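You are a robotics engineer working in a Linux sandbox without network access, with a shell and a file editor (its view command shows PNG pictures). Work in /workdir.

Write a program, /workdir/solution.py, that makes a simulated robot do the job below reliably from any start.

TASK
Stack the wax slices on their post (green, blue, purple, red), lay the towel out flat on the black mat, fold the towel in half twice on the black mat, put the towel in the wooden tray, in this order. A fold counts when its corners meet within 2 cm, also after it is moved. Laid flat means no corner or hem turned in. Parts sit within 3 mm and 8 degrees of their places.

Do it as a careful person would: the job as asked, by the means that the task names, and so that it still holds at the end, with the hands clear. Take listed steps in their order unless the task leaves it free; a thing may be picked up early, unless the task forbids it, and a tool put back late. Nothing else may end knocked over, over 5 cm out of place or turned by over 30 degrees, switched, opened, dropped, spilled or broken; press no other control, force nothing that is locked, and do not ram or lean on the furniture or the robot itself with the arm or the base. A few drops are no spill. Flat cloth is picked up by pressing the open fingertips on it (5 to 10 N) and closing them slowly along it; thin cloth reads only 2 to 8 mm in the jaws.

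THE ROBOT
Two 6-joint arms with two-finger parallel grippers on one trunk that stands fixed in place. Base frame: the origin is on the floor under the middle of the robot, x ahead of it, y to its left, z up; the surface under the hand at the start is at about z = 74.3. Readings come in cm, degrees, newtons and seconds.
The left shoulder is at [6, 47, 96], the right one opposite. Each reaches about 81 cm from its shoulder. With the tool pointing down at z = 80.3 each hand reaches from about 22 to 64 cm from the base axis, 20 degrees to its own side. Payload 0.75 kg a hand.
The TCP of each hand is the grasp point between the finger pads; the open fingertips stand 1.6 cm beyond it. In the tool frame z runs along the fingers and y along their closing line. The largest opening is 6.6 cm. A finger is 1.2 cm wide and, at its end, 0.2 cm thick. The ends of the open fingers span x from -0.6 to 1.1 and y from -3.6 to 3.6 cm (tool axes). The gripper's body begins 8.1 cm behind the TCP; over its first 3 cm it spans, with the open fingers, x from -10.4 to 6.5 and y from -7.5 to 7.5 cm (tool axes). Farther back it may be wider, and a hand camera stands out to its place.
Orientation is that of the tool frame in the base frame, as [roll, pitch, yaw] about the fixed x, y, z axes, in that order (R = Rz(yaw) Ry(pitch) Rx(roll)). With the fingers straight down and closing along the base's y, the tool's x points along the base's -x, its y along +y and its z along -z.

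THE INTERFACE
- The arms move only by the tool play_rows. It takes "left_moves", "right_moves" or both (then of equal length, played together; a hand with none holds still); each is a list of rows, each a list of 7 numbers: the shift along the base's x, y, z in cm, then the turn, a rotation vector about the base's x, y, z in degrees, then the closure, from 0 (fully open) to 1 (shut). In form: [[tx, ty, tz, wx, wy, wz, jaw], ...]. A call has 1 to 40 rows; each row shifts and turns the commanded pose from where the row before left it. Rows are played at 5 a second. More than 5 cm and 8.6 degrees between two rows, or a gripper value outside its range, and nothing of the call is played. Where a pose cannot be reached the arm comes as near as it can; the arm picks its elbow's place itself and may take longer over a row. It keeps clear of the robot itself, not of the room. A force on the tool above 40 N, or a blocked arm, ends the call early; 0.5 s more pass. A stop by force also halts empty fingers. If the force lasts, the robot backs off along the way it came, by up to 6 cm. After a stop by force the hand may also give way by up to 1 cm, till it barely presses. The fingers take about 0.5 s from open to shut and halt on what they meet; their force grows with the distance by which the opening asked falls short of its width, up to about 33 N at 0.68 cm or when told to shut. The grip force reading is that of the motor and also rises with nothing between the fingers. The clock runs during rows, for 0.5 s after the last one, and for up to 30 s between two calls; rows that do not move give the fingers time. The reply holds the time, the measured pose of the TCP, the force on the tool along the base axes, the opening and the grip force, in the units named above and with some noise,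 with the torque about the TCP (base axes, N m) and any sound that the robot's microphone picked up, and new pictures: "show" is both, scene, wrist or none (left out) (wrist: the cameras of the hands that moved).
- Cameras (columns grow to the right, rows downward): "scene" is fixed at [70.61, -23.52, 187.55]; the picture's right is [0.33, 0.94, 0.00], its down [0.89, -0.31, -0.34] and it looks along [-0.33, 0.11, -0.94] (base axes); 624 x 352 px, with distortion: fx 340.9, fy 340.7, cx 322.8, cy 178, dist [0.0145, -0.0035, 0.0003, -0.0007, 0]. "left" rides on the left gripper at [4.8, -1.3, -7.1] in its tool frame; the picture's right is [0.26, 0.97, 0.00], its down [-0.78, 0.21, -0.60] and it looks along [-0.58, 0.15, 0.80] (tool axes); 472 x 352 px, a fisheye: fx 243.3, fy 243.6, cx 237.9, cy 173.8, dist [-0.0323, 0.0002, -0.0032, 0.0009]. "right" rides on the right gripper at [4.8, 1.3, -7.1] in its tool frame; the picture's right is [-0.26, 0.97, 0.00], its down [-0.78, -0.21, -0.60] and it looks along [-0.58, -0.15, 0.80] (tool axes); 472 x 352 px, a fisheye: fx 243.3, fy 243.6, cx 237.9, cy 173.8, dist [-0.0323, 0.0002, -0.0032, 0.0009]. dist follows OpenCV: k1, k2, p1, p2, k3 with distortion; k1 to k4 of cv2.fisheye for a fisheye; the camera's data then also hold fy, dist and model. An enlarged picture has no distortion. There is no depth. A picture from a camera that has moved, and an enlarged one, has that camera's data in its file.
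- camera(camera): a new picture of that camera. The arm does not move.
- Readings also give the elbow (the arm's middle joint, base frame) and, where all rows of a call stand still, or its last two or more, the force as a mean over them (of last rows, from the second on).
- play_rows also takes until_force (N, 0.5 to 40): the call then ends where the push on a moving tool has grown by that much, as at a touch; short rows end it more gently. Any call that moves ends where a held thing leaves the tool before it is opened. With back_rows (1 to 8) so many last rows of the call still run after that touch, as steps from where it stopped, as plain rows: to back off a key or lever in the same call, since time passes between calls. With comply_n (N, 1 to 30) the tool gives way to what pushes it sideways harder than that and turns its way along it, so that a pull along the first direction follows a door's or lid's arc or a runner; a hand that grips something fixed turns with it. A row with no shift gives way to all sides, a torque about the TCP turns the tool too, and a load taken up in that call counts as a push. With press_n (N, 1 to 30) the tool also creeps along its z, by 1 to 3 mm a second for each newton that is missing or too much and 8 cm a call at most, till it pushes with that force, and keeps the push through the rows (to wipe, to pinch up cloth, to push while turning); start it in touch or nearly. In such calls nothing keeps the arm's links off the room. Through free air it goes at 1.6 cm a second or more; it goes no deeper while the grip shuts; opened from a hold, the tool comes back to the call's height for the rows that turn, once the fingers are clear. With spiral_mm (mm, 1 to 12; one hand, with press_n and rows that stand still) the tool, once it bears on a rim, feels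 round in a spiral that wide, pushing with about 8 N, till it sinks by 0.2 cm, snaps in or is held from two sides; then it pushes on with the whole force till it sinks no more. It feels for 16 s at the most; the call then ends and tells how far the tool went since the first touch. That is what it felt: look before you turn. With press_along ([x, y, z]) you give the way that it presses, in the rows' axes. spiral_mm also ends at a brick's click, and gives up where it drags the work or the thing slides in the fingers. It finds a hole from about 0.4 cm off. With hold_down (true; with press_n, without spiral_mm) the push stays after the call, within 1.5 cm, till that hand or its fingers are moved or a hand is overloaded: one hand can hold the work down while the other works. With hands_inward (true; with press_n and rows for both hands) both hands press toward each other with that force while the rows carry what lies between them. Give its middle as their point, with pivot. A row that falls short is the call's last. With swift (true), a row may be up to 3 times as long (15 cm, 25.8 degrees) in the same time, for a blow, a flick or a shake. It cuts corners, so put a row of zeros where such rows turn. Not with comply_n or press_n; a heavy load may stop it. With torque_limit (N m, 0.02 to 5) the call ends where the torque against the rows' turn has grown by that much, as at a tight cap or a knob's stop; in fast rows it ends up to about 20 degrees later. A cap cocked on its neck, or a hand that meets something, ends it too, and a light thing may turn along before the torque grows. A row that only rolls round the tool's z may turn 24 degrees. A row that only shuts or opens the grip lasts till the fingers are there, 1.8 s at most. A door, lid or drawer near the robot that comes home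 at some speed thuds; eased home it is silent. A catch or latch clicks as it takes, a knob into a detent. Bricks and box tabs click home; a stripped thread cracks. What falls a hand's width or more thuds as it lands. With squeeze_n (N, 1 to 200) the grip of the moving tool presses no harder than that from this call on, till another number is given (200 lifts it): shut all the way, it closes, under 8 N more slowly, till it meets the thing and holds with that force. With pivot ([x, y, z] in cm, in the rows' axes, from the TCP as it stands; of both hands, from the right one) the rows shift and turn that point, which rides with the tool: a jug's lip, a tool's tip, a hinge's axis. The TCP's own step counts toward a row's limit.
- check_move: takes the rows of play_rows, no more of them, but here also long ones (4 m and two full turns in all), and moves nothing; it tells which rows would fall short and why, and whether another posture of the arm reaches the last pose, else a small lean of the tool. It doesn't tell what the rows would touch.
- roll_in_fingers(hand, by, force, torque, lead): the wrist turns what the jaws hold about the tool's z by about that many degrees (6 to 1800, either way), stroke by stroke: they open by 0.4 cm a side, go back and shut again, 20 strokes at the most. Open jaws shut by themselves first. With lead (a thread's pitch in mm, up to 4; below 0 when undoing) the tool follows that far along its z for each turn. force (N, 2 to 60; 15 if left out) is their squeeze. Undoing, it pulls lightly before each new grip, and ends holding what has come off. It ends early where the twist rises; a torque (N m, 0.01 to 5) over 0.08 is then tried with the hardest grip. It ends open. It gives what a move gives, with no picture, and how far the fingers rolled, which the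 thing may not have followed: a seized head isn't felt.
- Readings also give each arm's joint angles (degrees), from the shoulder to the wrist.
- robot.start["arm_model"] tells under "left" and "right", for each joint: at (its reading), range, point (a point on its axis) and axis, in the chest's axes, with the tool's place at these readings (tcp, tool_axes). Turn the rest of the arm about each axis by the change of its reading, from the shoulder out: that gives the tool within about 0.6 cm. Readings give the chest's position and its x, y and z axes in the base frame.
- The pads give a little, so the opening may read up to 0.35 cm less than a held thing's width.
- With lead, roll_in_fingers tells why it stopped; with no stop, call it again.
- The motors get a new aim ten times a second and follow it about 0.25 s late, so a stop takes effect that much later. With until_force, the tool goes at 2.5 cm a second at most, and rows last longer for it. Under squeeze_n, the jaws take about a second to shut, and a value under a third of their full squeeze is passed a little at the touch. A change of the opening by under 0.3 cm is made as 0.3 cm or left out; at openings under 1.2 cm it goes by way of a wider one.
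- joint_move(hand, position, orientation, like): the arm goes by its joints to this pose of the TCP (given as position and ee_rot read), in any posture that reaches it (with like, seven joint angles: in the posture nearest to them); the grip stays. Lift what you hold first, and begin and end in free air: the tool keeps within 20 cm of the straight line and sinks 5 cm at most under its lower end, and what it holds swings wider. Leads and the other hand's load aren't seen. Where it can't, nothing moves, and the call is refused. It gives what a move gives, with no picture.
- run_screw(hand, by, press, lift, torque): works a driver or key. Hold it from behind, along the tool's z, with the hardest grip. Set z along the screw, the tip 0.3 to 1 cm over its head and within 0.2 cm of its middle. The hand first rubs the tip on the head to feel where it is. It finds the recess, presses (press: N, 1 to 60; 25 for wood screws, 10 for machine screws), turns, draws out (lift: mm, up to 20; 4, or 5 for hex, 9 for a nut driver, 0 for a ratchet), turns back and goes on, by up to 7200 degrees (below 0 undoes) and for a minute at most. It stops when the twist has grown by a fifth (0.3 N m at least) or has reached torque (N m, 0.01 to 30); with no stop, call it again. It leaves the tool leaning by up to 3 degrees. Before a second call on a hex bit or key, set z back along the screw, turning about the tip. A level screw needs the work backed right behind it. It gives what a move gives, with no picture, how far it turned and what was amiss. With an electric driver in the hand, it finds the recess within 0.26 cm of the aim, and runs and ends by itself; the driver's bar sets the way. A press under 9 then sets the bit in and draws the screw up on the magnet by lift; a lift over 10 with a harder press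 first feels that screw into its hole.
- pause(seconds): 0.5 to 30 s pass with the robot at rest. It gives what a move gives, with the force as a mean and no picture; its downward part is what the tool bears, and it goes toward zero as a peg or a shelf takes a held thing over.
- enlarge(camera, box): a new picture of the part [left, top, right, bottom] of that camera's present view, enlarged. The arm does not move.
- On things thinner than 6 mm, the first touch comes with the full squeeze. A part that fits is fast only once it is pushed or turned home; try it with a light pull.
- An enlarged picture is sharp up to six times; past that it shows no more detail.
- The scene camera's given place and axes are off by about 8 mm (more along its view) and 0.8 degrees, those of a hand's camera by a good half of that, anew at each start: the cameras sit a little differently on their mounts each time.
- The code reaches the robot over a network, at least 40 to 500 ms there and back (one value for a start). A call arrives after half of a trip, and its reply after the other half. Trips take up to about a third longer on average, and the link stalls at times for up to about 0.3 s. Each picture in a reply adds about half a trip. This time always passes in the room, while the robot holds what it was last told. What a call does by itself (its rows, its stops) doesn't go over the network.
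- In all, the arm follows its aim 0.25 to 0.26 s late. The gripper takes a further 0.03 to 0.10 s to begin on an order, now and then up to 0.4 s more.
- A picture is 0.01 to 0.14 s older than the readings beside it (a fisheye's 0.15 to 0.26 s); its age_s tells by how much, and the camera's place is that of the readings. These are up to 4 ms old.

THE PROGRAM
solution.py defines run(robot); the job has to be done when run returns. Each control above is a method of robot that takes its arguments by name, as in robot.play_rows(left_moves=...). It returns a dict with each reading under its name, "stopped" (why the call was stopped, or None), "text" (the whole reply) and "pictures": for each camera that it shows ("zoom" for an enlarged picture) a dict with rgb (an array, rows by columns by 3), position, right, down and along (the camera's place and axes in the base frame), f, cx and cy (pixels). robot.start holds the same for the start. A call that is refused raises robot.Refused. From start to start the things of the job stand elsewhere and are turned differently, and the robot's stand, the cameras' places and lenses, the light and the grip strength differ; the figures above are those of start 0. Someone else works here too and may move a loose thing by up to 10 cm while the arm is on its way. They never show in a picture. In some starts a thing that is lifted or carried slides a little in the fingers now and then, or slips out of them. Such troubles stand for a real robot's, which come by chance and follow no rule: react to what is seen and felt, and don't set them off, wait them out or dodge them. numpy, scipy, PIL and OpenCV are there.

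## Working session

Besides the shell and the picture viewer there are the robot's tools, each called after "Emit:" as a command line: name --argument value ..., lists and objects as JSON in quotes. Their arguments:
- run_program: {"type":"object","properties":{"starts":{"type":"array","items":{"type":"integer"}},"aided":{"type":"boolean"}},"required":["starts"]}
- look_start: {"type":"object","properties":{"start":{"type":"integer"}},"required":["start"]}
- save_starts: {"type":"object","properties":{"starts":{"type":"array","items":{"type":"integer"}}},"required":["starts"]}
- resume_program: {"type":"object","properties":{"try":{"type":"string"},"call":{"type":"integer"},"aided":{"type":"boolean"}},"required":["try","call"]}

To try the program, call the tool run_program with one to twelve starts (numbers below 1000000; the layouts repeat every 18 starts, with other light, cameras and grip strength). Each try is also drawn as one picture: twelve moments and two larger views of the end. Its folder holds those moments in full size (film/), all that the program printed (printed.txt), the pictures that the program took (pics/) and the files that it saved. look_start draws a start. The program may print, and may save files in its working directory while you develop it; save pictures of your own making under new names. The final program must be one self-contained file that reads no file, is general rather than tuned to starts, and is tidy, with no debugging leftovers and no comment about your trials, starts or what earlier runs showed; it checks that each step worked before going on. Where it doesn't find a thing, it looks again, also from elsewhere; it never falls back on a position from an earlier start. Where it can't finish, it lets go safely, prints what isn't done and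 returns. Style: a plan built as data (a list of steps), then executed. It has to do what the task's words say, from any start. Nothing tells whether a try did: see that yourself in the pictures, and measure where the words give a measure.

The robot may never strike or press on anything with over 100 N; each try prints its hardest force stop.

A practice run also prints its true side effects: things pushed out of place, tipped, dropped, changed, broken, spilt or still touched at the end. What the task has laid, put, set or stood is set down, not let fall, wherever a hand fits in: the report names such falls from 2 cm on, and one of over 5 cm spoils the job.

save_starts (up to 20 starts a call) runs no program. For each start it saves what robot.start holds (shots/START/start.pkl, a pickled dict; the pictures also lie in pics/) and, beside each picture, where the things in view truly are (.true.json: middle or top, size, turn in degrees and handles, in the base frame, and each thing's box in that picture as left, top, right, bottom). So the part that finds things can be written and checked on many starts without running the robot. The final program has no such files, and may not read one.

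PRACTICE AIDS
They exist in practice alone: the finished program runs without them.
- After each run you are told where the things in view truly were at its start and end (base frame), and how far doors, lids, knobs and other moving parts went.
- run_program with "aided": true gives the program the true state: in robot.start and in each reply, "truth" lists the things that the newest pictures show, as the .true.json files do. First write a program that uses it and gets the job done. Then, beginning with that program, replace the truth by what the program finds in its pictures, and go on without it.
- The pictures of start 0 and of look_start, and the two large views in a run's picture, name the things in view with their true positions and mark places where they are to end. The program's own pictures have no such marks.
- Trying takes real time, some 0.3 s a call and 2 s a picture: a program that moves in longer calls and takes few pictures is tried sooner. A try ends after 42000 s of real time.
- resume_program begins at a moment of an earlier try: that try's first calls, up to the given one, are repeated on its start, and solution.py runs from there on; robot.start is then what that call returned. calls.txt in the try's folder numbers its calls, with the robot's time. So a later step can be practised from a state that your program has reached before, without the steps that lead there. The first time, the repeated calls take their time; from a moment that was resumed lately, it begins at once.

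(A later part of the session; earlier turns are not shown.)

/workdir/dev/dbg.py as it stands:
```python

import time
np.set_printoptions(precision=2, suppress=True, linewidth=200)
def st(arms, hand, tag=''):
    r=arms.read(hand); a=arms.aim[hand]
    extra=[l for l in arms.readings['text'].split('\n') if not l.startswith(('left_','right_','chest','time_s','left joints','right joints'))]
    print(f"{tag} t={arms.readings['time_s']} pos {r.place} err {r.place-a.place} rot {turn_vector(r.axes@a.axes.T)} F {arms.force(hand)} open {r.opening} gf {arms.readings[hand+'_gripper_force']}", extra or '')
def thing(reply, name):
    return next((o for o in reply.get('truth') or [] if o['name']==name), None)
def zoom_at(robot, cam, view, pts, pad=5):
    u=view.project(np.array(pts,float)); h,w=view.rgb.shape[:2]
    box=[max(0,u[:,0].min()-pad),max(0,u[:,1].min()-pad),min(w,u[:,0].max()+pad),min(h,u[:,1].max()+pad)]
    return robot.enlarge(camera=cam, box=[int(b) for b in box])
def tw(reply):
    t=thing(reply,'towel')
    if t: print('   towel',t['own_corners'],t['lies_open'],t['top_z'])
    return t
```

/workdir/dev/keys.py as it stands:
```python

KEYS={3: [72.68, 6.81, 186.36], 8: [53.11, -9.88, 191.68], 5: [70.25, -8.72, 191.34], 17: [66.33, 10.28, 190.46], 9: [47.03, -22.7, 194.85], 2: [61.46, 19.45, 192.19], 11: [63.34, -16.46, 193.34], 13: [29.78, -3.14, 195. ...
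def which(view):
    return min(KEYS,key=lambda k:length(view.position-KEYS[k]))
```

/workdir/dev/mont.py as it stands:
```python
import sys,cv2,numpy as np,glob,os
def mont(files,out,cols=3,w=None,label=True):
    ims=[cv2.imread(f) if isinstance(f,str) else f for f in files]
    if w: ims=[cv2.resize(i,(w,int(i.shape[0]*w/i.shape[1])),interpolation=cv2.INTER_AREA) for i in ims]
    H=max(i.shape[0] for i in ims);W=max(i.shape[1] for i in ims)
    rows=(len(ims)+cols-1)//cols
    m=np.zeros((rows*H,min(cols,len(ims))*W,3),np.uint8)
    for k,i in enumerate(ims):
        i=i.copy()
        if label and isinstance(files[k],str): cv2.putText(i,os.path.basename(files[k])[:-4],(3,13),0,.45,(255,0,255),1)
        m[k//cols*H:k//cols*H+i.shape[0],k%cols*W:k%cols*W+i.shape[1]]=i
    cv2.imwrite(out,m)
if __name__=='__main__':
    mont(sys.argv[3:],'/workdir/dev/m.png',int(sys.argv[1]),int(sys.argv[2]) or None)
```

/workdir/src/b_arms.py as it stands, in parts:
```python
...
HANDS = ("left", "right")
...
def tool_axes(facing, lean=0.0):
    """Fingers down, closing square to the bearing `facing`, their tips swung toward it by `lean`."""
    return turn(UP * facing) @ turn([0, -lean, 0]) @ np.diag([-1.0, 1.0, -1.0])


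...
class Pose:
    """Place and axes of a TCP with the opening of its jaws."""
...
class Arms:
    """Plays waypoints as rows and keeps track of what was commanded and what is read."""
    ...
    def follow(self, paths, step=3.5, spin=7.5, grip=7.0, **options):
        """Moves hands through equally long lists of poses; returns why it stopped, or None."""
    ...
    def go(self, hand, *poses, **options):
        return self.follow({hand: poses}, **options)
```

Emit:
run_program --starts '[0,1,2,3,4,5,6,7,8,9,10,11]' --aided true

```text
start 0: the program ran to its end; ended at 25 s after 10 calls; force stops 0; side effects: tw towel is still touched; picture: runs/005_start0/film.png
truly, at the start (base frame, cm): stepped ring post middle [26.9, 22.3, 78.7], turned 158.0 degrees; wax ring slice middle [36.7, 22.1, 74.6], turned -35.0 degrees; wax ring slice middle [36.1, 31.9, 74.6], turned -65.0 degrees; wax ring slice middle [40.1, 39.3, 74.6], turned 171.0 degrees; wax ring slice middle [28.0, 38.2, 74.6], turned -97.0 degrees; towel middle [58.0, 34.2, 76.0], its own corners [[52.7, 45.3, 78.3], [48.8, 29.0, 79.6], [64.9, 23.2, 78.2], [69.0, 41.7, 74.7]], 38% lying open; black mat top [48.5, -5.0, 74.3], turned -90.0 degrees; wooden tray top [48.5, -46.0, 74.5], turned -98.0 degrees; washing tub middle [58.2, 34.2, 76.5], turned -101.0 degrees
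truly, at the end (base frame, cm): stepped ring post middle [26.9, 22.3, 78.7], turned 158.0 degrees; wax ring slice middle [36.1, 31.9, 74.6], turned -65.0 degrees; wax ring slice middle [40.1, 39.3, 74.6], turned 171.0 degrees; towel middle [43.5, -6.1, 76.8], its own corners [[45.9, 14.0, 82.5], [35.8, -5.4, 74.6], [46.8, -5.7, 74.9], [36.4, -10.4, 74.6]], 33% lying open; black mat top [48.5, -5.0, 74.3], turned -90.0 degrees; wooden tray top [48.5, -46.0, 74.5], turned -98.0 degrees; washing tub middle [58.2, 34.2, 76.5], turned -101.0 degrees; wooden tray middle [48.5, -46.0, 75.2], turned -98.0 degrees
wall 1798695756.9703474
0 0 2.8 3.4 0 0
 t=4.5 pos [53.8  42.57 76.93] err [-0.11 -0.2   0.63] rot [-1.16  0.11  0.17] F [-0.2 -0.8  7.6] open 3.39 gf 0.1 
 t=6.7 pos [53.79 42.53 76.8 ] err [-0.12 -0.24  0.5 ] rot [-1.34  0.02 -0.03] F [-3.1 -0.9 10.3] open 0.19 gf 32.8 
 t=8.1 pos [53.64 41.28 78.71] err [-1.01  0.55 -2.09] rot [-1.11  2.79 -0.02] F [-0.9  0.5 -3.7] open 0.19 gf 33.1 
real 46.93666219711304
   towel [[58.6, 33.9, 119.9], [53.0, 38.9, 95.2], [65.3, 34.7, 74.7], [63.9, 38.4, 85.2]] 0.13 119.9
 t=16.7 pos [ 40.28 -11.87 119.17] err [ 0.28  0.13 -1.83] rot [ 0.84  0.55 -0.19] F [-6.6 10.5 -4.4] open 0.13 gf 32.7 
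 t=21.8 pos [46.88 13.96 83.51] err [-0.12 -0.04 -0.49] rot [-1.17  0.14 -0.11] F [ 1.6 -1.4  2.9] open 0.16 gf 33.3 
   towel [[46.0, 13.9, 82.5], [35.8, -5.4, 74.6], [46.8, -5.7, 74.9], [36.4, -10.4, 74.6]] 0.33 82.5
real 153.1630916595459

start 1: the program ran to its end; ended at 9 s after 4 calls; force stops 0; side effects: none; picture: runs/005_start1/film.png
truly, at the start (base frame, cm): stepped ring post middle [40.6, 28.2, 78.7], turned 93.0 degrees; wax ring slice middle [38.7, 52.4, 74.6], turned 159.0 degrees; wax ring slice middle [34.0, 38.8, 74.6], turned -140.0 degrees; wax ring slice middle [35.9, 46.5, 74.6], turned 55.0 degrees; wax ring slice middle [42.6, 42.0, 74.6], turned 164.0 degrees; towel middle [65.2, 38.6, 76.0], its own corners [[54.7, 45.0, 78.3], [60.4, 29.2, 79.6], [77.0, 33.1, 78.2], [70.4, 50.8, 74.7]], 38% lying open; black mat top [53.5, 0.0, 74.3], turned -90.0 degrees; wooden tray top [47.7, -40.9, 74.5], turned -100.0 degrees
truly, at the end (base frame, cm): stepped ring post middle [40.6, 28.2, 78.7], turned 93.0 degrees; wax ring slice middle [38.7, 52.4, 74.6], turned 159.0 degrees; wax ring slice middle [34.0, 38.8, 74.6], turned -140.0 degrees; wax ring slice middle [35.9, 46.5, 74.6], turned 55.0 degrees; wax ring slice middle [42.6, 42.0, 74.6], turned 164.0 degrees; towel middle [64.9, 39.0, 75.9], its own corners [[55.0, 45.6, 77.5], [60.0, 29.6, 79.5], [76.7, 33.5, 78.1], [70.3, 51.3, 74.7]], 38% lying open; black mat top [53.5, 0.0, 74.3], turned -90.0 degrees; wooden tray top [47.7, -40.9, 74.5], turned -100.0 degrees; washing tub middle [65.1, 39.1, 76.5], turned -69.0 degrees; wooden tray middle [47.7, -40.9, 75.2], turned -100.0 degrees; red tape gun middle [49.9, 83.5, 76.9], turned 10.0 degrees
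wall 1798695755.1636147
1 0 3.5 4.5 0 0
 t=4.2 pos [57.92 42.59 77.12] err [ 0.23 -0.59  0.82] rot [-0.87 -1.23 -0.44] F [ 1.4 -1.4  8.4] open 4.47 gf 0.0 
 t=7.3 pos [57.78 43.11 76.2 ] err [ 0.09 -0.07 -0.1 ] rot [-0.61 -0.8  -0.04] F [-0.8  0.7  8.5] open 0.0 gf 19.2 
 t=9.3 pos [58.95 42.32 79.18] err [0. 0. 0.] rot [0. 0. 0.] F [ 3.9  0.1 -0.2] open 0.0 gf 18.4 ['stopped in row 3 (left hand): the held thing left the tool; the commanded pose is now the measured one']
real 63.66745901107788

start 2: the program ran to its end; ended at 29 s after 10 calls; force stops 0; side effects: tw towel is still touched; picture: runs/005_start2/film.png
truly, at the start (base frame, cm): stepped ring post middle [38.9, 26.3, 78.7], turned 0.0 degrees; wax ring slice middle [45.3, 42.4, 74.6], turned 171.0 degrees; wax ring slice middle [39.1, 48.8, 74.6], turned 129.0 degrees; wax ring slice middle [30.4, 25.7, 74.6], turned -126.0 degrees; wax ring slice middle [39.8, 34.8, 74.6], turned 164.0 degrees; towel middle [62.5, 30.8, 76.0], its own corners [[55.5, 40.9, 78.3], [54.2, 24.2, 79.6], [70.9, 20.9, 78.2], [72.3, 39.8, 74.7]], 38% lying open; black mat top [53.5, -5.0, 74.3], turned -90.0 degrees; wooden tray top [50.4, -45.8, 74.5], turned -95.0 degrees
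truly, at the end (base frame, cm): stepped ring post middle [38.9, 26.3, 78.7], turned 0.0 degrees; wax ring slice middle [45.3, 42.4, 74.6], turned 171.0 degrees; wax ring slice middle [39.1, 48.8, 74.6], turned 129.0 degrees; wax ring slice middle [39.8, 34.8, 74.6], turned 164.0 degrees; towel middle [42.5, -2.7, 76.5], its own corners [[45.7, 15.7, 84.0], [36.2, -6.5, 79.4], [39.5, -9.3, 74.5], [33.8, -15.1, 74.6]], 34% lying open; black mat top [53.5, -5.0, 74.3], turned -90.0 degrees; wooden tray top [50.4, -45.8, 74.5], turned -95.0 degrees; washing tub middle [62.6, 31.3, 76.5], turned -94.0 degrees; wooden tray middle [50.4, -45.8, 75.2], turned -95.0 degrees
wall 1798695756.9475222
2 0 2.8 3.4 0 30
 t=5.0 pos [56.98 38.17 76.8 ] err [-0.11 -0.43  0.5 ] rot [-0.89 -0.13 -0.13] F [ 0.2 -1.3  5.6] open 3.38 gf 0.0 
 t=10.9 pos [56.88 38.17 76.56] err [-0.21 -0.43  0.26] rot [-0.89 -0.13 -0.23] F [-2.6  0.4  8.5] open 0.44 gf 4.6 
 t=12.9 pos [57.31 37.17 78.78] err [-0.71  0.64 -1.78] rot [-0.36  1.94 -0.21] F [-3.9  1.4 -1.7] open 0.23 gf 33.2 
real 99.33712601661682
   towel [[61.5, 31.8, 120.8], [55.8, 31.7, 98.4], [67.5, 35.2, 76.5], [64.7, 35.7, 86.4]] 0.11 121.2
 t=21.4 pos [ 40.58 -11.82 118.93] err [ 0.58  0.18 -2.07] rot [ 0.87  0.5  -0.  ] F [-7.1 10.  -5.4] open 0.21 gf 32.7 
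 t=26.7 pos [46.92 14.01 83.49] err [-0.08  0.01 -0.51] rot [-0.61 -0.06 -0.5 ] F [-0.7 -0.9  1.6] open 0.21 gf 33.4 
   towel [[45.8, 15.7, 84.0], [36.2, -6.5, 79.4], [39.5, -9.3, 74.5], [33.8, -15.1, 74.6]] 0.34 84.0
real 209.80165457725525

start 3: the program ran to its end; ended at 23 s after 10 calls; force stops 0; side effects: tw towel is still touched; picture: runs/005_start3/film.png
truly, at the start (base frame, cm): stepped ring post middle [32.0, 20.3, 78.7], turned -123.0 degrees; wax ring slice middle [38.8, 35.0, 74.6], turned -143.0 degrees; wax ring slice middle [27.4, 40.8, 74.6], turned -116.0 degrees; wax ring slice middle [30.6, 34.8, 74.6], turned -62.0 degrees; wax ring slice middle [34.6, 29.0, 74.6], turned 113.0 degrees; towel middle [55.2, 28.1, 76.0], its own corners [[49.0, 38.8, 78.3], [46.4, 22.2, 79.6], [62.8, 17.6, 78.2], [65.6, 36.4, 74.7]], 38% lying open; black mat top [48.5, -10.0, 74.3], turned -90.0 degrees; wooden tray top [40.7, -48.4, 74.5], turned -76.0 degrees; washing tub middle [55.4, 28.1, 76.5], turned -97.0 degrees
truly, at the end (base frame, cm): stepped ring post middle [32.0, 20.3, 78.7], turned -123.0 degrees; wax ring slice middle [38.8, 35.0, 74.6], turned -143.0 degrees; wax ring slice middle [27.4, 40.8, 74.6], turned -116.0 degrees; wax ring slice middle [30.6, 34.8, 74.6], turned -62.0 degrees; wax ring slice middle [34.6, 29.0, 74.6], turned 113.0 degrees; towel middle [42.5, 1.1, 76.9], its own corners [[42.4, -8.6, 74.6], [34.9, -8.4, 74.8], [47.4, -3.0, 77.8], [49.2, 16.2, 74.3]], 32% lying open; black mat top [48.5, -10.0, 74.3], turned -90.0 degrees; wooden tray top [40.7, -48.4, 74.5], turned -76.0 degrees; washing tub middle [55.4, 28.1, 76.5], turned -97.0 degrees; wooden tray middle [40.7, -48.4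, 75.2], turned -76.0 degrees
wall 1798695721.9888673
3 3 3.5 3.4 0 0
 t=4.6 pos [62.84 33.99 76.81] err [-0.02 -0.23  0.51] rot [ 0.27 -0.76 -0.25] F [-3.2  0.   8. ] open 3.38 gf 0.1 
 t=7.6 pos [63.12 33.88 76.76] err [ 0.26 -0.34  0.46] rot [ 0.08 -1.31 -0.11] F [ 2.4 -1.   8.9] open 0.4 gf 29.5 
 t=8.8 pos [60.84 33.31 78.3 ] err [-0.72  0.68 -2.46] rot [ 0.68  1.11 -0.19] F [12.5 -2.7 -2.7] open 0.4 gf 29.9 
real 67.63736820220947
   towel [[55.6, 29.8, 87.1], [48.9, 25.3, 82.7], [63.3, 29.6, 103.2], [60.3, 28.5, 112.8]] 0.14 120.9
 t=16.2 pos [ 40.14 -11.54 118.85] err [ 0.14  0.46 -2.15] rot [1.04 0.8  0.02] F [-7.8  8.9 -5.4] open 0.3 gf 30.1 
 t=20.9 pos [46.78 14.19 83.33] err [-0.22  0.19 -0.67] rot [-0.9   0.14 -0.3 ] F [ 0.8 -1.4  2.6] open 0.3 gf 30.0 
   towel [[42.4, -8.6, 74.6], [34.9, -8.4, 74.8], [47.4, -3.1, 77.8], [49.2, 16.0, 74.3]] 0.32 82.1
real 187.23116493225098

start 4: the program ran to its end; ended at 29 s after 10 calls; force stops 0; side effects: tw towel is still touched; picture: runs/005_start4/film.png
truly, at the start (base frame, cm): stepped ring post middle [40.0, 40.4, 78.7], turned -20.0 degrees; wax ring slice middle [43.8, 26.2, 74.6], turned 172.0 degrees; wax ring slice middle [38.8, 30.9, 74.6], turned 81.0 degrees; wax ring slice middle [45.0, 51.4, 74.6], turned 156.0 degrees; wax ring slice middle [36.3, 51.6, 74.6], turned -17.0 degrees; towel middle [61.9, 37.8, 76.0], its own corners [[57.5, 49.3, 78.3], [52.3, 33.4, 79.6], [67.8, 26.2, 78.2], [73.5, 44.3, 74.7]], 38% lying open; black mat top [53.5, 0.0, 74.3], turned -90.0 degrees; wooden tray top [46.9, -40.7, 74.5], turned -82.0 degrees; washing tub middle [62.1, 37.8, 76.5], turned -106.0 degrees
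truly, at the end (base frame, cm): stepped ring post middle [40.0, 40.4, 78.7], turned -20.0 degrees; wax ring slice middle [43.8, 26.2, 74.6], turned 172.0 degrees; wax ring slice middle [38.8, 30.9, 74.6], turned 81.0 degrees; wax ring slice middle [45.0, 51.4, 74.6], turned 156.0 degrees; wax ring slice middle [36.3, 51.6, 74.6], turned -17.0 degrees; towel middle [41.0, -2.5, 76.5], its own corners [[48.1, 12.0, 79.9], [44.2, 3.6, 74.6], [39.0, -10.6, 74.6], [37.9, -15.9, 76.0]], 37% lying open; black mat top [53.5, 0.0, 74.3], turned -90.0 degrees; wooden tray top [46.9, -40.7, 74.5], turned -82.0 degrees; wooden tray middle [46.9, -40.7, 75.2], turned -82.0 degrees; washing tub middle [62.1, 38.2, 76.5], turned -107.0 degrees
wall 1798695723.7460508
4 0 3 4 90 0
 t=4.9 pos [58.58 46.29 76.61] err [ 0.01 -0.21  0.31] rot [ 0.06 -0.73 -0.24] F [-1.4 -1.2  8.2] open 3.88 gf 0.0 
 t=12.2 pos [58.7  46.7  76.53] err [0.13 0.2  0.23] rot [ 0.11 -1.13 -0.14] F [ 1.   0.5 10.1] open 0.62 gf 16.7 
 t=13.9 pos [58.22 45.   78.19] err [-1.19  0.17 -2.34] rot [-0.02  2.02 -0.15] F [-0.2  0.5 -4.1] open 0.25 gf 33.6 
real 100.72165703773499
   towel [[65.9, 36.3, 120.3], [62.4, 45.6, 100.1], [61.5, 35.9, 76.8], [63.3, 31.0, 86.1]] 0.13 121.0
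 t=22.2 pos [ 40.14 -12.17 119.11] err [ 0.14 -0.17 -1.89] rot [ 0.97  0.92 -0.17] F [-6.5 10.9 -4.7] open 0.22 gf 32.0 
 t=26.9 pos [46.78 13.62 83.82] err [-0.22 -0.38 -0.18] rot [-0.81  0.34 -0.25] F [ 1.7 -2.3  3.2] open 0.22 gf 33.0 
   towel [[48.1, 12.0, 80.0], [44.2, 3.6, 74.6], [39.0, -10.6, 74.6], [37.9, -15.9, 76.0]] 0.37 83.2
real 203.43249702453613

start 5: the program ran to its end; ended at 31 s after 10 calls; force stops 0; side effects: tw towel is still touched; picture: runs/005_start5/film.png
truly, at the start (base frame, cm): stepped ring post middle [41.0, 26.3, 78.7], turned -98.0 degrees; wax ring slice middle [41.2, 39.4, 74.6], turned 124.0 degrees; wax ring slice middle [35.3, 46.8, 74.6], turned -45.0 degrees; wax ring slice middle [32.5, 24.1, 74.6], turned -74.0 degrees; wax ring slice middle [34.5, 34.7, 74.6], turned -5.0 degrees; towel middle [61.3, 33.6, 76.0], its own corners [[52.9, 42.6, 78.3], [54.1, 25.9, 79.6], [71.1, 25.1, 78.2], [69.7, 44.0, 74.7]], 38% lying open; black mat top [53.5, -5.0, 74.3], turned -90.0 degrees; wooden tray top [45.5, -45.1, 74.5], turned -105.0 degrees; washing tub middle [61.5, 33.7, 76.5], turned -84.0 degrees
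truly, at the end (base frame, cm): stepped ring post middle [41.0, 26.3, 78.7], turned -98.0 degrees; wax ring slice middle [41.2, 39.4, 74.6], turned 124.0 degrees; wax ring slice middle [35.3, 46.8, 74.6], turned -45.0 degrees; wax ring slice middle [32.5, 24.1, 74.6], turned -74.0 degrees; wax ring slice middle [34.5, 34.7, 74.6], turned -5.0 degrees; towel middle [44.7, -2.6, 76.4], its own corners [[45.5, 15.4, 82.8], [36.3, -1.8, 74.6], [47.3, -14.3, 74.6], [48.9, -1.7, 74.6]], 33% lying open; black mat top [53.5, -5.0, 74.3], turned -90.0 degrees; wooden tray top [45.5, -45.1, 74.5], turned -105.0 degrees; washing tub middle [61.3, 34.4, 76.5], turned -85.0 degrees; wooden tray middle [45.5, -45.1, 75.2], turned -105.0 degrees
wall 1798695721.6699119
5 0 2 3 0 0
 t=4.7 pos [54.41 40.75 76.78] err [ 0.15 -0.39  0.48] rot [-0.72 -0.4  -0.33] F [ 0.6 -1.2  5.5] open 3.0 gf 0.0 
 t=12.2 pos [54.51 40.85 76.54] err [ 0.25 -0.29  0.24] rot [-0.95 -0.74 -0.23] F [-0.9 -0.1 10.4] open 0.63 gf 15.6 
 t=14.3 pos [54.82 39.98 78.65] err [-1.05  0.59 -1.89] rot [-0.5   1.86 -0.11] F [-3.3  1.4 -2.3] open 0.41 gf 26.7 
real 119.17838549613953
   towel [[61.0, 33.6, 119.3], [57.4, 26.4, 98.7], [69.1, 35.9, 81.8], [67.1, 39.7, 94.2]] 0.15 121.0
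 t=23.0 pos [ 40.23 -11.84 118.97] err [ 0.23  0.16 -2.03] rot [0.95 0.75 0.12] F [-6.7 12.2 -4.7] open 0.37 gf 27.1 
 t=28.2 pos [46.81 14.07 83.51] err [-0.19  0.07 -0.49] rot [-0.7  -0.25 -0.45] F [ 0.2 -1.1  1.6] open 0.37 gf 27.1 
   towel [[45.5, 15.4, 82.8], [36.3, -1.8, 74.6], [47.3, -14.3, 74.6], [48.9, -1.7, 74.6]] 0.33 82.8
real 235.54973816871643

start 6: the program ran to its end; ended at 23 s after 10 calls; force stops 0; side effects: tw towel is still touched; picture: runs/005_start6/film.png
truly, at the start (base frame, cm): stepped ring post middle [34.8, 27.1, 78.7], turned -86.0 degrees; wax ring slice middle [38.7, 43.4, 74.6], turned 118.0 degrees; wax ring slice middle [30.4, 45.9, 74.6], turned -50.0 degrees; wax ring slice middle [38.3, 37.3, 74.6], turned 42.0 degrees; wax ring slice middle [26.5, 22.1, 74.6], turned 29.0 degrees; towel middle [54.8, 32.9, 76.0], its own corners [[47.0, 42.4, 78.3], [47.1, 25.6, 79.6], [64.0, 23.7, 78.2], [63.8, 42.7, 74.7]], 38% lying open; black mat top [48.5, -5.0, 74.3], turned -90.0 degrees; wooden tray top [46.3, -43.2, 74.5], turned -86.0 degrees; washing tub middle [55.0, 32.9, 76.5], turned -88.0 degrees
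truly, at the end (base frame, cm): stepped ring post middle [34.8, 27.1, 78.7], turned -86.0 degrees; wax ring slice middle [26.5, 22.1, 74.6], turned 29.0 degrees; towel middle [43.1, 0.5, 76.9], its own corners [[42.4, -13.9, 76.1], [34.4, -11.2, 74.7], [51.5, -2.3, 74.8], [49.8, 11.6, 77.1]], 33% lying open; black mat top [48.5, -5.0, 74.3], turned -90.0 degrees; wooden tray top [46.3, -43.2, 74.5], turned -86.0 degrees; washing tub middle [55.1, 33.4, 76.5], turned -87.0 degrees; wooden tray middle [46.3, -43.2, 75.2], turned -86.0 degrees
wall 1798695721.8176613
6 3 3.5 3.4 0 30
 t=4.3 pos [61.38 39.65 76.82] err [-0.05 -0.47  0.52] rot [ 0.51 -0.64 -0.36] F [ 0.3 -0.9  6.5] open 3.38 gf 0.1 
 t=5.9 pos [61.46 39.7  76.64] err [ 0.03 -0.42  0.34] rot [ 0.6  -0.85 -0.28] F [-5.8  0.   9.1] open 0.42 gf 22.8 
 t=7.4 pos [59.61 38.92 78.4 ] err [-0.5   0.69 -2.24] rot [0.91 1.28 0.31] F [10.8 -0.8 -4.5] open 0.4 gf 23.4 
real 43.06838941574097
   towel [[63.2, 33.2, 87.6], [52.9, 28.5, 80.9], [65.3, 40.0, 106.3], [61.6, 34.5, 116.9]] 0.16 122.5
 t=15.6 pos [ 40.32 -11.73 118.9 ] err [ 0.32  0.27 -2.1 ] rot [0.83 0.75 0.12] F [-6.   9.5 -4.3] open 0.39 gf 22.9 
 t=20.6 pos [46.82 14.01 83.45] err [-0.18  0.01 -0.55] rot [-0.64  0.14 -0.3 ] F [ 1.1 -1.1  2.7] open 0.39 gf 23.1 
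   towel [[42.4, -14.0, 76.1], [34.4, -11.2, 74.7], [51.5, -2.3, 74.8], [49.8, 11.5, 77.1]] 0.33 83.0
real 158.33392095565796

start 7: the program ran to its end; ended at 9 s after 4 calls; force stops 0; side effects: none; picture: runs/005_start7/film.png
truly, at the start (base frame, cm): stepped ring post middle [28.7, 19.0, 78.7], turned -78.0 degrees; wax ring slice middle [34.4, 41.5, 74.6], turned 149.0 degrees; wax ring slice middle [37.3, 30.6, 74.6], turned -170.0 degrees; wax ring slice middle [31.5, 33.7, 74.6], turned -9.0 degrees; wax ring slice middle [39.8, 22.0, 74.6], turned -68.0 degrees; towel middle [56.2, 27.8, 76.0], its own corners [[50.4, 38.6, 78.3], [47.3, 22.1, 79.6], [63.6, 17.0, 78.2], [66.9, 35.7, 74.7]], 38% lying open; black mat top [48.5, -10.0, 74.3], turned -90.0 degrees; wooden tray top [53.3, -49.6, 74.5], turned -71.0 degrees; washing tub middle [56.4, 27.8, 76.5], turned -99.0 degrees; red tape gun middle [44.9, 73.5, 76.9], turned 10.0 degrees
truly, at the end (base frame, cm): stepped ring post middle [28.7, 19.0, 78.7], turned -78.0 degrees; wax ring slice middle [34.4, 41.5, 74.6], turned 149.0 degrees; wax ring slice middle [37.3, 30.6, 74.6], turned -170.0 degrees; wax ring slice middle [31.5, 33.7, 74.6], turned -9.0 degrees; wax ring slice middle [39.8, 22.0, 74.6], turned -68.0 degrees; towel middle [57.2, 28.3, 75.9], its own corners [[51.4, 39.2, 78.4], [48.0, 22.8, 79.5], [64.2, 17.4, 78.1], [68.1, 35.6, 74.7]], 38% lying open; black mat top [48.5, -10.0, 74.3], turned -90.0 degrees; wooden tray top [53.3, -49.6, 74.5], turned -71.0 degrees; washing tub middle [57.3, 28.2, 76.5], turned -100.0 degrees; wooden tray middle [53.3, -49.6, 75.2], turned -71.0 degrees; red tape gun middle [44.9, 73.5, 76.9], turned 10.0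 degrees
wall 1798695753.5903454
7 3 2.5 5 -90 0
 t=4.2 pos [64.88 33.95 77.03] err [-0.01 -0.27  0.73] rot [-1.15 -0.3   0.03] F [ 2.4 -0.4  4.8] open 4.97 gf 0.0 
 t=8.0 pos [65.03 33.82 76.47] err [ 0.14 -0.4   0.17] rot [-1.29 -0.27 -0.38] F [-7.   0.5  8.4] open 0.0 gf 22.8 
 t=9.2 pos [62.98 33.22 78.1 ] err [-0.44  0.59 -2.37] rot [-0.91  1.59 -0.44] F [13.4 -2.6 -3.2] open 0.0 gf 23.2 
real 55.79387974739075

start 8: the program ran to its end; ended at 25 s after 10 calls; force stops 0; side effects: tw towel is still touched; picture: runs/005_start8/film.png
truly, at the start (base frame, cm): stepped ring post middle [34.1, 28.8, 78.7], turned -85.0 degrees; wax ring slice middle [28.9, 42.5, 74.6], turned 179.0 degrees; wax ring slice middle [38.4, 51.4, 74.6], turned 84.0 degrees; wax ring slice middle [34.7, 40.7, 74.6], turned -142.0 degrees; wax ring slice middle [30.6, 50.2, 74.6], turned 107.0 degrees; towel middle [54.2, 36.4, 76.0], its own corners [[45.7, 45.3, 78.3], [47.1, 28.6, 79.6], [64.2, 28.0, 78.2], [62.4, 46.9, 74.7]], 38% lying open; black mat top [48.5, 0.0, 74.3], turned -90.0 degrees; wooden tray top [43.8, -38.3, 74.5], turned -90.0 degrees; washing tub middle [54.4, 36.4, 76.5], turned -83.0 degrees
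truly, at the end (base frame, cm): stepped ring post middle [34.1, 28.8, 78.7], turned -85.0 degrees; wax ring slice middle [28.9, 42.5, 74.6], turned 179.0 degrees; wax ring slice middle [38.4, 51.4, 74.6], turned 84.0 degrees; wax ring slice middle [34.7, 40.7, 74.6], turned -142.0 degrees; wax ring slice middle [30.6, 50.2, 74.6], turned 107.0 degrees; towel middle [42.4, 1.9, 76.6], its own corners [[44.6, -12.9, 75.3], [35.4, -14.6, 74.8], [45.2, -0.9, 75.8], [50.7, 12.8, 77.4]], 37% lying open; black mat top [48.5, 0.0, 74.3], turned -90.0 degrees; wooden tray top [43.8, -38.3, 74.5], turned -90.0 degrees; washing tub middle [54.5, 36.8, 76.5], turned -83.0 degrees; wooden tray middle [43.8, -38.3, 75.2], turned -90.0 degrees
wall 1798695723.8083396
8 3 4 4.5 0 0
 t=5.1 pos [60.03 43.21 76.82] err [ 0.09 -0.54  0.52] rot [ 0.63 -0.41 -0.31] F [ 1.6 -2.5  8.3] open 4.37 gf 0.1 
 t=8.9 pos [60.28 43.28 76.55] err [ 0.34 -0.47  0.25] rot [ 0.63 -0.91 -0.16] F [-3.8 -1.2  8.6] open 0.47 gf 33.2 
 t=10.1 pos [58.33 42.43 78.27] err [-0.72  0.73 -2.28] rot [0.83 1.33 0.23] F [ 9.7 -1.3 -4.2] open 0.47 gf 33.6 
real 74.60616540908813
   towel [[61.7, 35.7, 88.0], [52.8, 33.0, 82.2], [56.6, 28.6, 107.4], [60.5, 38.3, 116.9]] 0.15 122.9
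 t=18.0 pos [ 39.96 -11.57 118.59] err [-0.04  0.43 -2.41] rot [1.1  0.7  0.11] F [-7.6  8.9 -4. ] open 0.43 gf 33.3 
 t=22.7 pos [46.5  13.99 83.4 ] err [-0.5  -0.01 -0.6 ] rot [-0.42 -0.12 -0.2 ] F [ 0.  -0.6  2.5] open 0.43 gf 33.5 
   towel [[44.6, -12.9, 75.3], [35.4, -14.6, 74.8], [45.2, -0.9, 75.8], [50.7, 12.8, 77.4]] 0.37 84.3
real 185.32981777191162

start 9: the program ran to its end; ended at 13 s after 4 calls; force stops 0; side effects: none; picture: runs/005_start9/film.png
truly, at the start (base frame, cm): stepped ring post middle [30.8, 18.9, 78.7], turned -132.0 degrees; wax ring slice middle [38.1, 30.1, 74.6], turned -156.0 degrees; wax ring slice middle [30.9, 28.8, 74.6], turned 58.0 degrees; wax ring slice middle [34.5, 39.4, 74.6], turned 14.0 degrees; wax ring slice middle [27.7, 34.8, 74.6], turned 117.0 degrees; towel middle [55.3, 30.0, 76.0], its own corners [[49.2, 40.7, 78.3], [46.4, 24.2, 79.6], [62.8, 19.4, 78.2], [65.8, 38.1, 74.7]], 38% lying open; black mat top [48.5, -10.0, 74.3], turned -90.0 degrees; wooden tray top [46.7, -50.5, 74.5], turned -104.0 degrees; washing tub middle [55.5, 30.0, 76.5], turned -98.0 degrees
truly, at the end (base frame, cm): stepped ring post middle [30.8, 18.9, 78.7], turned -132.0 degrees; wax ring slice middle [38.1, 30.1, 74.6], turned -156.0 degrees; wax ring slice middle [30.9, 28.8, 74.6], turned 58.0 degrees; wax ring slice middle [34.5, 39.4, 74.6], turned 14.0 degrees; wax ring slice middle [27.7, 34.8, 74.6], turned 117.0 degrees; towel middle [55.2, 29.9, 75.9], its own corners [[49.1, 40.5, 78.4], [46.1, 23.5, 79.6], [63.0, 19.5, 78.0], [65.8, 38.1, 74.7]], 38% lying open; black mat top [48.5, -10.0, 74.3], turned -90.0 degrees; wooden tray top [46.7, -50.5, 74.5], turned -104.0 degrees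; washing tub middle [55.5, 30.0, 76.5], turned -98.0 degrees; wooden tray middle [46.7, -50.5, 75.2], turned -104.0 degrees
wall 1798695720.4186602
9 1 3.5 3.4 0 0
 t=4.3 pos [49.48 26.47 76.64] err [0.15 0.36 0.34] rot [ 0.52 -0.61  0.31] F [0.6 1.4 4.7] open 3.38 gf 0.0 
 t=11.7 pos [49.56 26.33 76.33] err [0.23 0.22 0.03] rot [ 0.35 -1.08  0.31] F [-1.6  1.9  9.8] open 0.31 gf 4.6 
 t=13.4 pos [50.17 27.43 78.17] err [0. 0. 0.] rot [0. 0. 0.] F [ 2.1 -0.2  0.1] open 0.0 gf 25.4 ['stopped in row 3 (left hand): the held thing left the tool; the commanded pose is now the measured one']
real 106.8656051158905

start 10: the program ran to its end; ended at 28 s after 10 calls; force stops 0; side effects: tw towel is still touched; picture: runs/005_start10/film.png
truly, at the start (base frame, cm): stepped ring post middle [29.3, 25.4, 78.7], turned -85.0 degrees; wax ring slice middle [38.6, 33.2, 74.6], turned 136.0 degrees; wax ring slice middle [34.9, 17.5, 74.6], turned -54.0 degrees; wax ring slice middle [29.0, 41.6, 74.6], turned 6.0 degrees; wax ring slice middle [29.2, 33.3, 74.6], turned -96.0 degrees; towel middle [55.5, 30.4, 76.0], its own corners [[51.7, 42.1, 78.3], [45.6, 26.5, 79.6], [60.7, 18.5, 78.2], [67.4, 36.2, 74.7]], 38% lying open; black mat top [48.5, -10.0, 74.3], turned -90.0 degrees; wooden tray top [40.3, -49.1, 74.5], turned -82.0 degrees; washing tub middle [55.6, 30.3, 76.5], turned -109.0 degrees
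truly, at the end (base frame, cm): stepped ring post middle [29.3, 25.4, 78.7], turned -85.0 degrees; wax ring slice middle [38.6, 33.2, 74.6], turned 136.0 degrees; wax ring slice middle [34.9, 17.5, 74.6], turned -54.0 degrees; wax ring slice middle [29.0, 41.6, 74.6], turned 6.0 degrees; towel middle [47.3, 1.1, 76.8], its own corners [[40.3, 1.4, 74.6], [46.2, 6.8, 77.4], [40.7, -9.2, 74.6], [45.1, -13.0, 75.1]], 33% lying open; black mat top [48.5, -10.0, 74.3], turned -90.0 degrees; wooden tray top [40.3, -49.1, 74.5], turned -82.0 degrees; washing tub middle [55.6, 30.3, 76.5], turned -109.0 degrees; wooden tray middle [40.3, -49.1, 75.2], turned -82.0 degrees
wall 1798695755.737724
10 1 3.5 4 -90 0
 t=4.7 pos [48.73 27.8  76.5 ] err [-0.13  0.02  0.2 ] rot [-0.85  0.52  0.19] F [0.2 0.1 3.2] open 4.0 gf 0.0 
 t=8.9 pos [48.97 27.66 76.25] err [ 0.11 -0.12 -0.05] rot [-1.   -0.18 -0.  ] F [ 0.2  0.2 10.4] open 0.41 gf 28.5 
 t=10.5 pos [49.61 28.57 77.89] err [-1.22  0.18 -2.36] rot [0.03 2.38 0.22] F [-0.6 -1.3 -3.8] open 0.4 gf 29.0 
real 71.14700555801392
   towel [[57.7, 27.2, 101.4], [59.9, 30.5, 113.9], [58.0, 25.2, 92.7], [58.9, 34.5, 86.3]] 0.15 122.5
 t=19.1 pos [ 40.35 -12.07 118.75] err [ 0.35 -0.07 -2.25] rot [0.89 0.65 0.11] F [-6.6  9.7 -4. ] open 0.36 gf 29.2 
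 t=24.5 pos [46.63 13.62 83.25] err [-0.37 -0.38 -0.75] rot [-0.66  0.01 -0.25] F [ 0.2 -0.9  2.7] open 0.38 gf 28.9 
   towel [[40.3, 1.4, 74.6], [46.2, 6.8, 77.4], [40.7, -9.2, 74.6], [45.1, -13.0, 75.1]] 0.33 83.2
real 193.6070375442505

start 11: the program ran to its end; ended at 9 s after 4 calls; force stops 0; side effects: none; picture: runs/005_start11/film.png
truly, at the start (base frame, cm): stepped ring post middle [45.0, 28.4, 78.7], turned -83.0 degrees; wax ring slice middle [49.3, 47.6, 74.6], turned 131.0 degrees; wax ring slice middle [41.1, 38.4, 74.6], turned 164.0 degrees; wax ring slice middle [38.9, 48.8, 74.6], turned 139.0 degrees; wax ring slice middle [46.8, 40.9, 74.6], turned -125.0 degrees; towel middle [67.8, 37.3, 76.0], its own corners [[59.1, 45.9, 78.3], [60.8, 29.3, 79.6], [77.9, 29.1, 78.2], [75.7, 47.9, 74.7]], 38% lying open; black mat top [58.5, 0.0, 74.3], turned -90.0 degrees; wooden tray top [56.5, -41.0, 74.5], turned -77.0 degrees
truly, at the end (base frame, cm): stepped ring post middle [45.0, 28.4, 78.7], turned -83.0 degrees; wax ring slice middle [49.3, 47.6, 74.6], turned 131.0 degrees; wax ring slice middle [41.1, 38.4, 74.6], turned 164.0 degrees; wax ring slice middle [38.9, 48.8, 74.6], turned 139.0 degrees; wax ring slice middle [46.8, 40.9, 74.6], turned -125.0 degrees; towel middle [67.5, 37.4, 75.9], its own corners [[59.1, 45.9, 78.3], [61.6, 29.3, 79.3], [77.8, 29.2, 78.0], [75.7, 47.9, 74.7]], 38% lying open; black mat top [58.5, 0.0, 74.3], turned -90.0 degrees; wooden tray top [56.5, -41.0, 74.5], turned -77.0 degrees; washing tub middle [68.0, 37.3, 76.5], turned -82.0 degrees; wooden tray middle [56.5, -41.0, 75.2], turned -77.0 degrees
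wall 1798695757.6191776
11 1 5 4.5 0 0
 t=4.9 pos [64.07 33.12 76.75] err [-0.02  0.06  0.45] rot [ 0.24 -0.48 -0.61] F [-9.   2.5  8.7] open 4.37 gf 0.0 
 t=7.9 pos [64.2  32.97 76.61] err [ 0.11 -0.09  0.31] rot [ 0.26 -0.76 -0.22] F [-12.7   2.2   8.4] open 0.0 gf 25.5 
 t=9.4 pos [64.67 34.41 79.14] err [-0.85 -0.07 -1.47] rot [0.67 0.61 0.09] F [-11.6   2.7   1. ] open 0.0 gf 26.1 
real 63.36247205734253
```

```bash
cd /workdir; ls runs/005_start0/pics/*.png; python3 - <<'E'
import glob,sys
sys.path.insert(0,'dev')
from mont import mont
F=[]
for s in (0,2,3,4,5,6,8,10):
    F.append(sorted(glob.glob(f'runs/005_start{s}/pics/*zoom.png'))[-1])
mont(F,'dev/m.png',3)
F=[]
for s in (0,2,3,4,5,6,8,10):
    F.append(sorted(glob.glob(f'runs/005_start{s}/pics/*zoom.png'))[0])
mont(F,'dev/m1.png',4,360)
E
```

```text
runs/005_start0/pics/000_left.png
runs/005_start0/pics/000_right.png
runs/005_start0/pics/000_scene.png
runs/005_start0/pics/002_left.png
runs/005_start0/pics/003_left.png
runs/005_start0/pics/005_left.png
runs/005_start0/pics/006_left.png
runs/005_start0/pics/006_scene.png
runs/005_start0/pics/008_zoom.png
runs/005_start0/pics/011_zoom.png
runs/005_start0/pics/012_right.png
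```

View /workdir/dev/m.png

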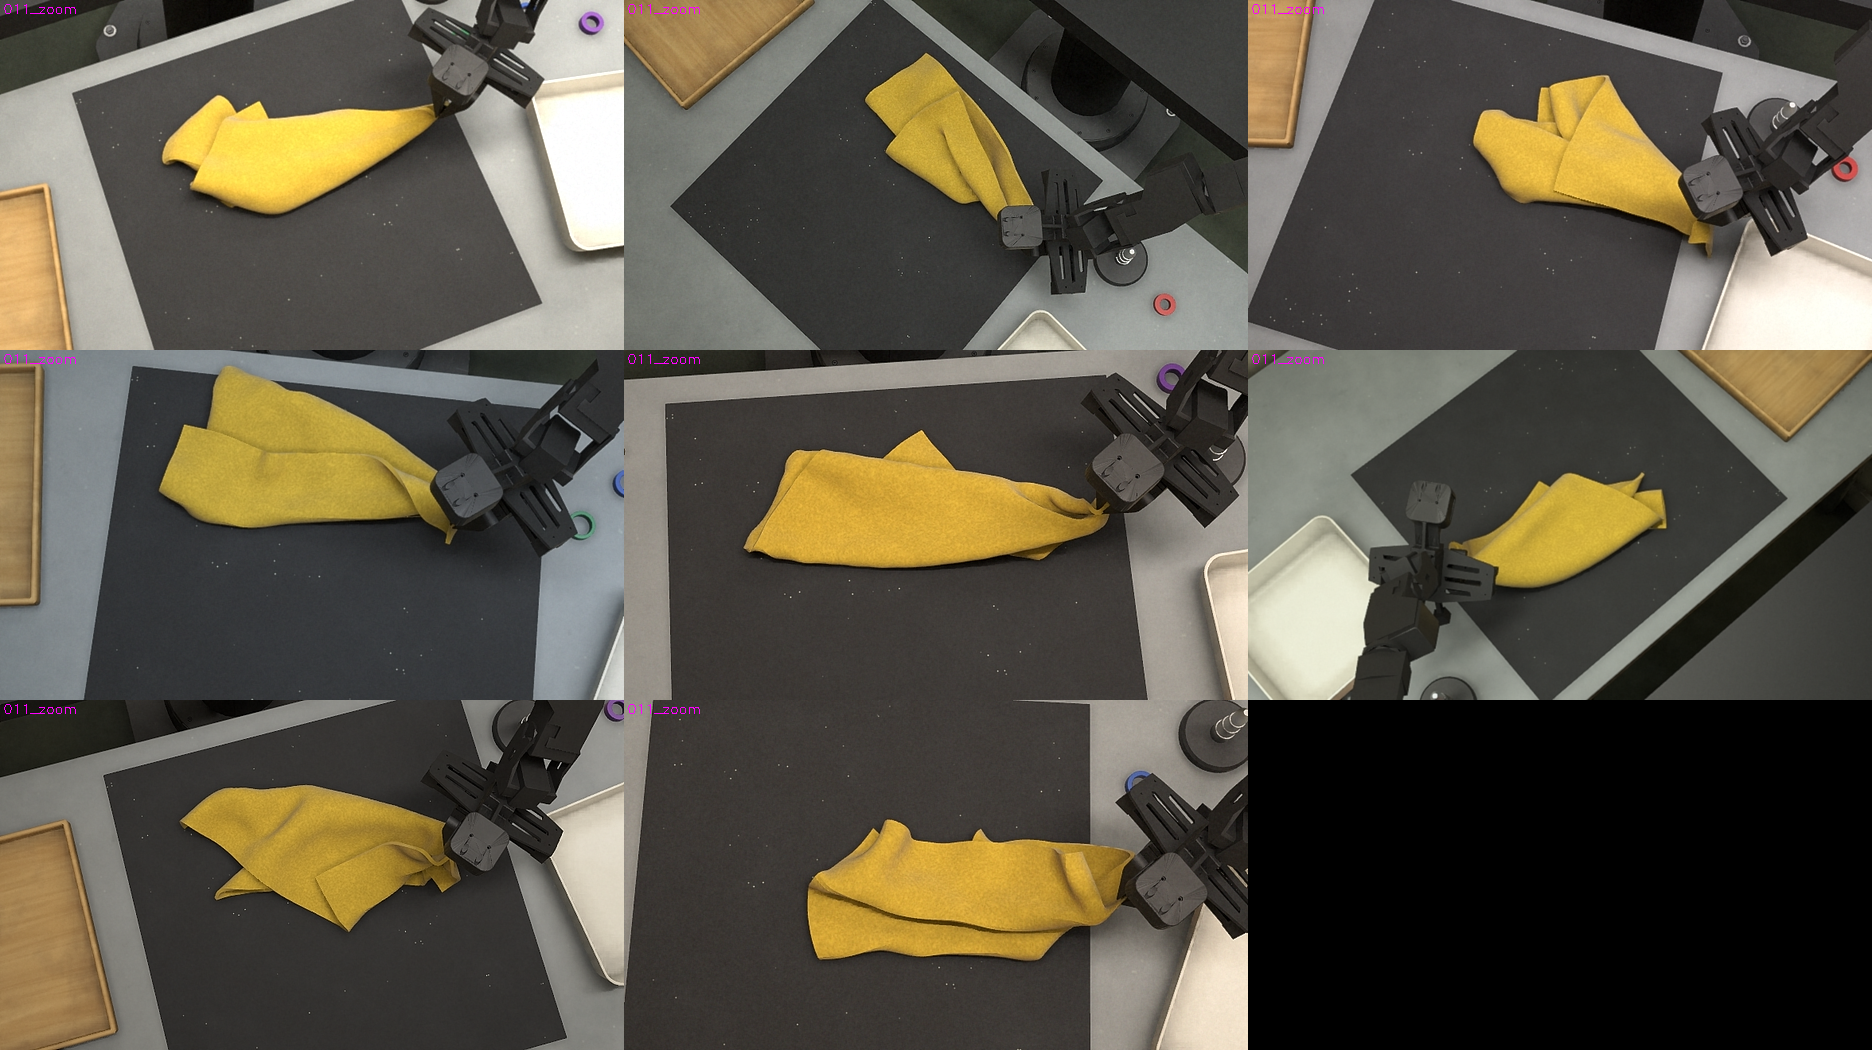

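View /workdir/dev/m1.png

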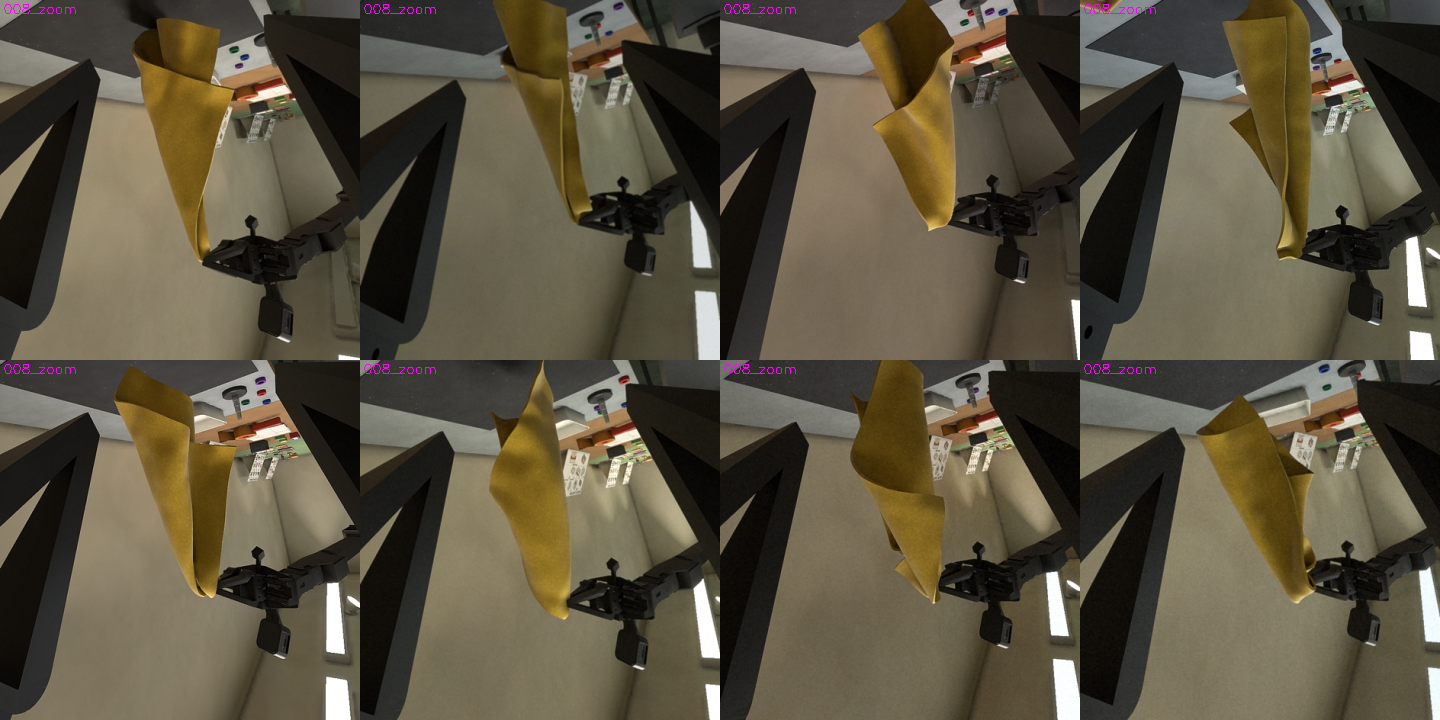

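```bash
cd /workdir; cat >> dev/dbg.py <<'E'
import builtins, pickle
_log=open('log.txt','w')
def print(*a,**k):
    builtins.print(*a,**k,file=_log,flush=True)
E
cat > dev/e4.py <<'E'
def run(robot):
    arms=Arms(robot); L='left'; R='right'
    mat=np.array(thing(robot.start,'black mat')['top'])
    park={L:Pose([30,42,104],tool_axes(0,0),6.6),R:Pose([30,-42,104],tool_axes(0,0),6.6)}
    arms.follow({h:[park[h]] for h in HANDS})
    out=[]
    for h,s in ((L,1),(R,-1)):
        for x,y,z,f,lean,op in [(40,5,100,0,0,6.6),(40,5,100,-45,0,6.6),(40,5,100,-90,0,6.6),(40,5,100,-135,0,6.6),(40,5,100,45,0,6.6),(40,5,104,0,0,6.6),(40,5,98,0,0,6.6),
               (46,12,100,-45,0,6.6),(32,-2,100,-45,0,6.6),(40,5,90,-45,0,6.6),(42,3,100,-45,20,6.6),(44,0,100,-45,35,6.6),(58,8,95,-45,25,6.6),(40,-10,95,-70,25,3),(45,5,98,0,25,3),(45,5,98,-90,25,0),(35,15,98,-50,0,0)]:
            arms.go(h,Pose([x,s*y,z],tool_axes(s*f,lean),op),step=4.8,spin=8.5)
            r=robot.camera(camera=h)
            out.append(dict(hand=h,cmd=(x,s*y,z,s*f,lean,op),pic=r['pictures'][h],pos=arms.readings[h+'_position'],rot=arms.readings[h+'_ee_rot'],q=arms.readings[h+'_joint angles'],op=arms.readings[h+'_opening']))
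        arms.go(h,park[h],step=4.8,spin=8.5)
    pickle.dump(dict(mat=mat,out=out),open('cal.pkl','wb'))
E
cat src/a_geom.py src/b_arms.py dev/dbg.py dev/keys.py dev/e4.py > solution.py; which gcc cc g++ clang; python3 -m pip list 2>/dev/null
```

```text
which: no gcc in (/usr/local/sbin:/usr/local/bin:/usr/sbin:/usr/bin:/sbin:/bin)
which: no cc in (/usr/local/sbin:/usr/local/bin:/usr/sbin:/usr/bin:/sbin:/bin)
which: no g++ in (/usr/local/sbin:/usr/local/bin:/usr/sbin:/usr/bin:/sbin:/bin)
which: no clang in (/usr/local/sbin:/usr/local/bin:/usr/sbin:/usr/bin:/sbin:/bin)
```

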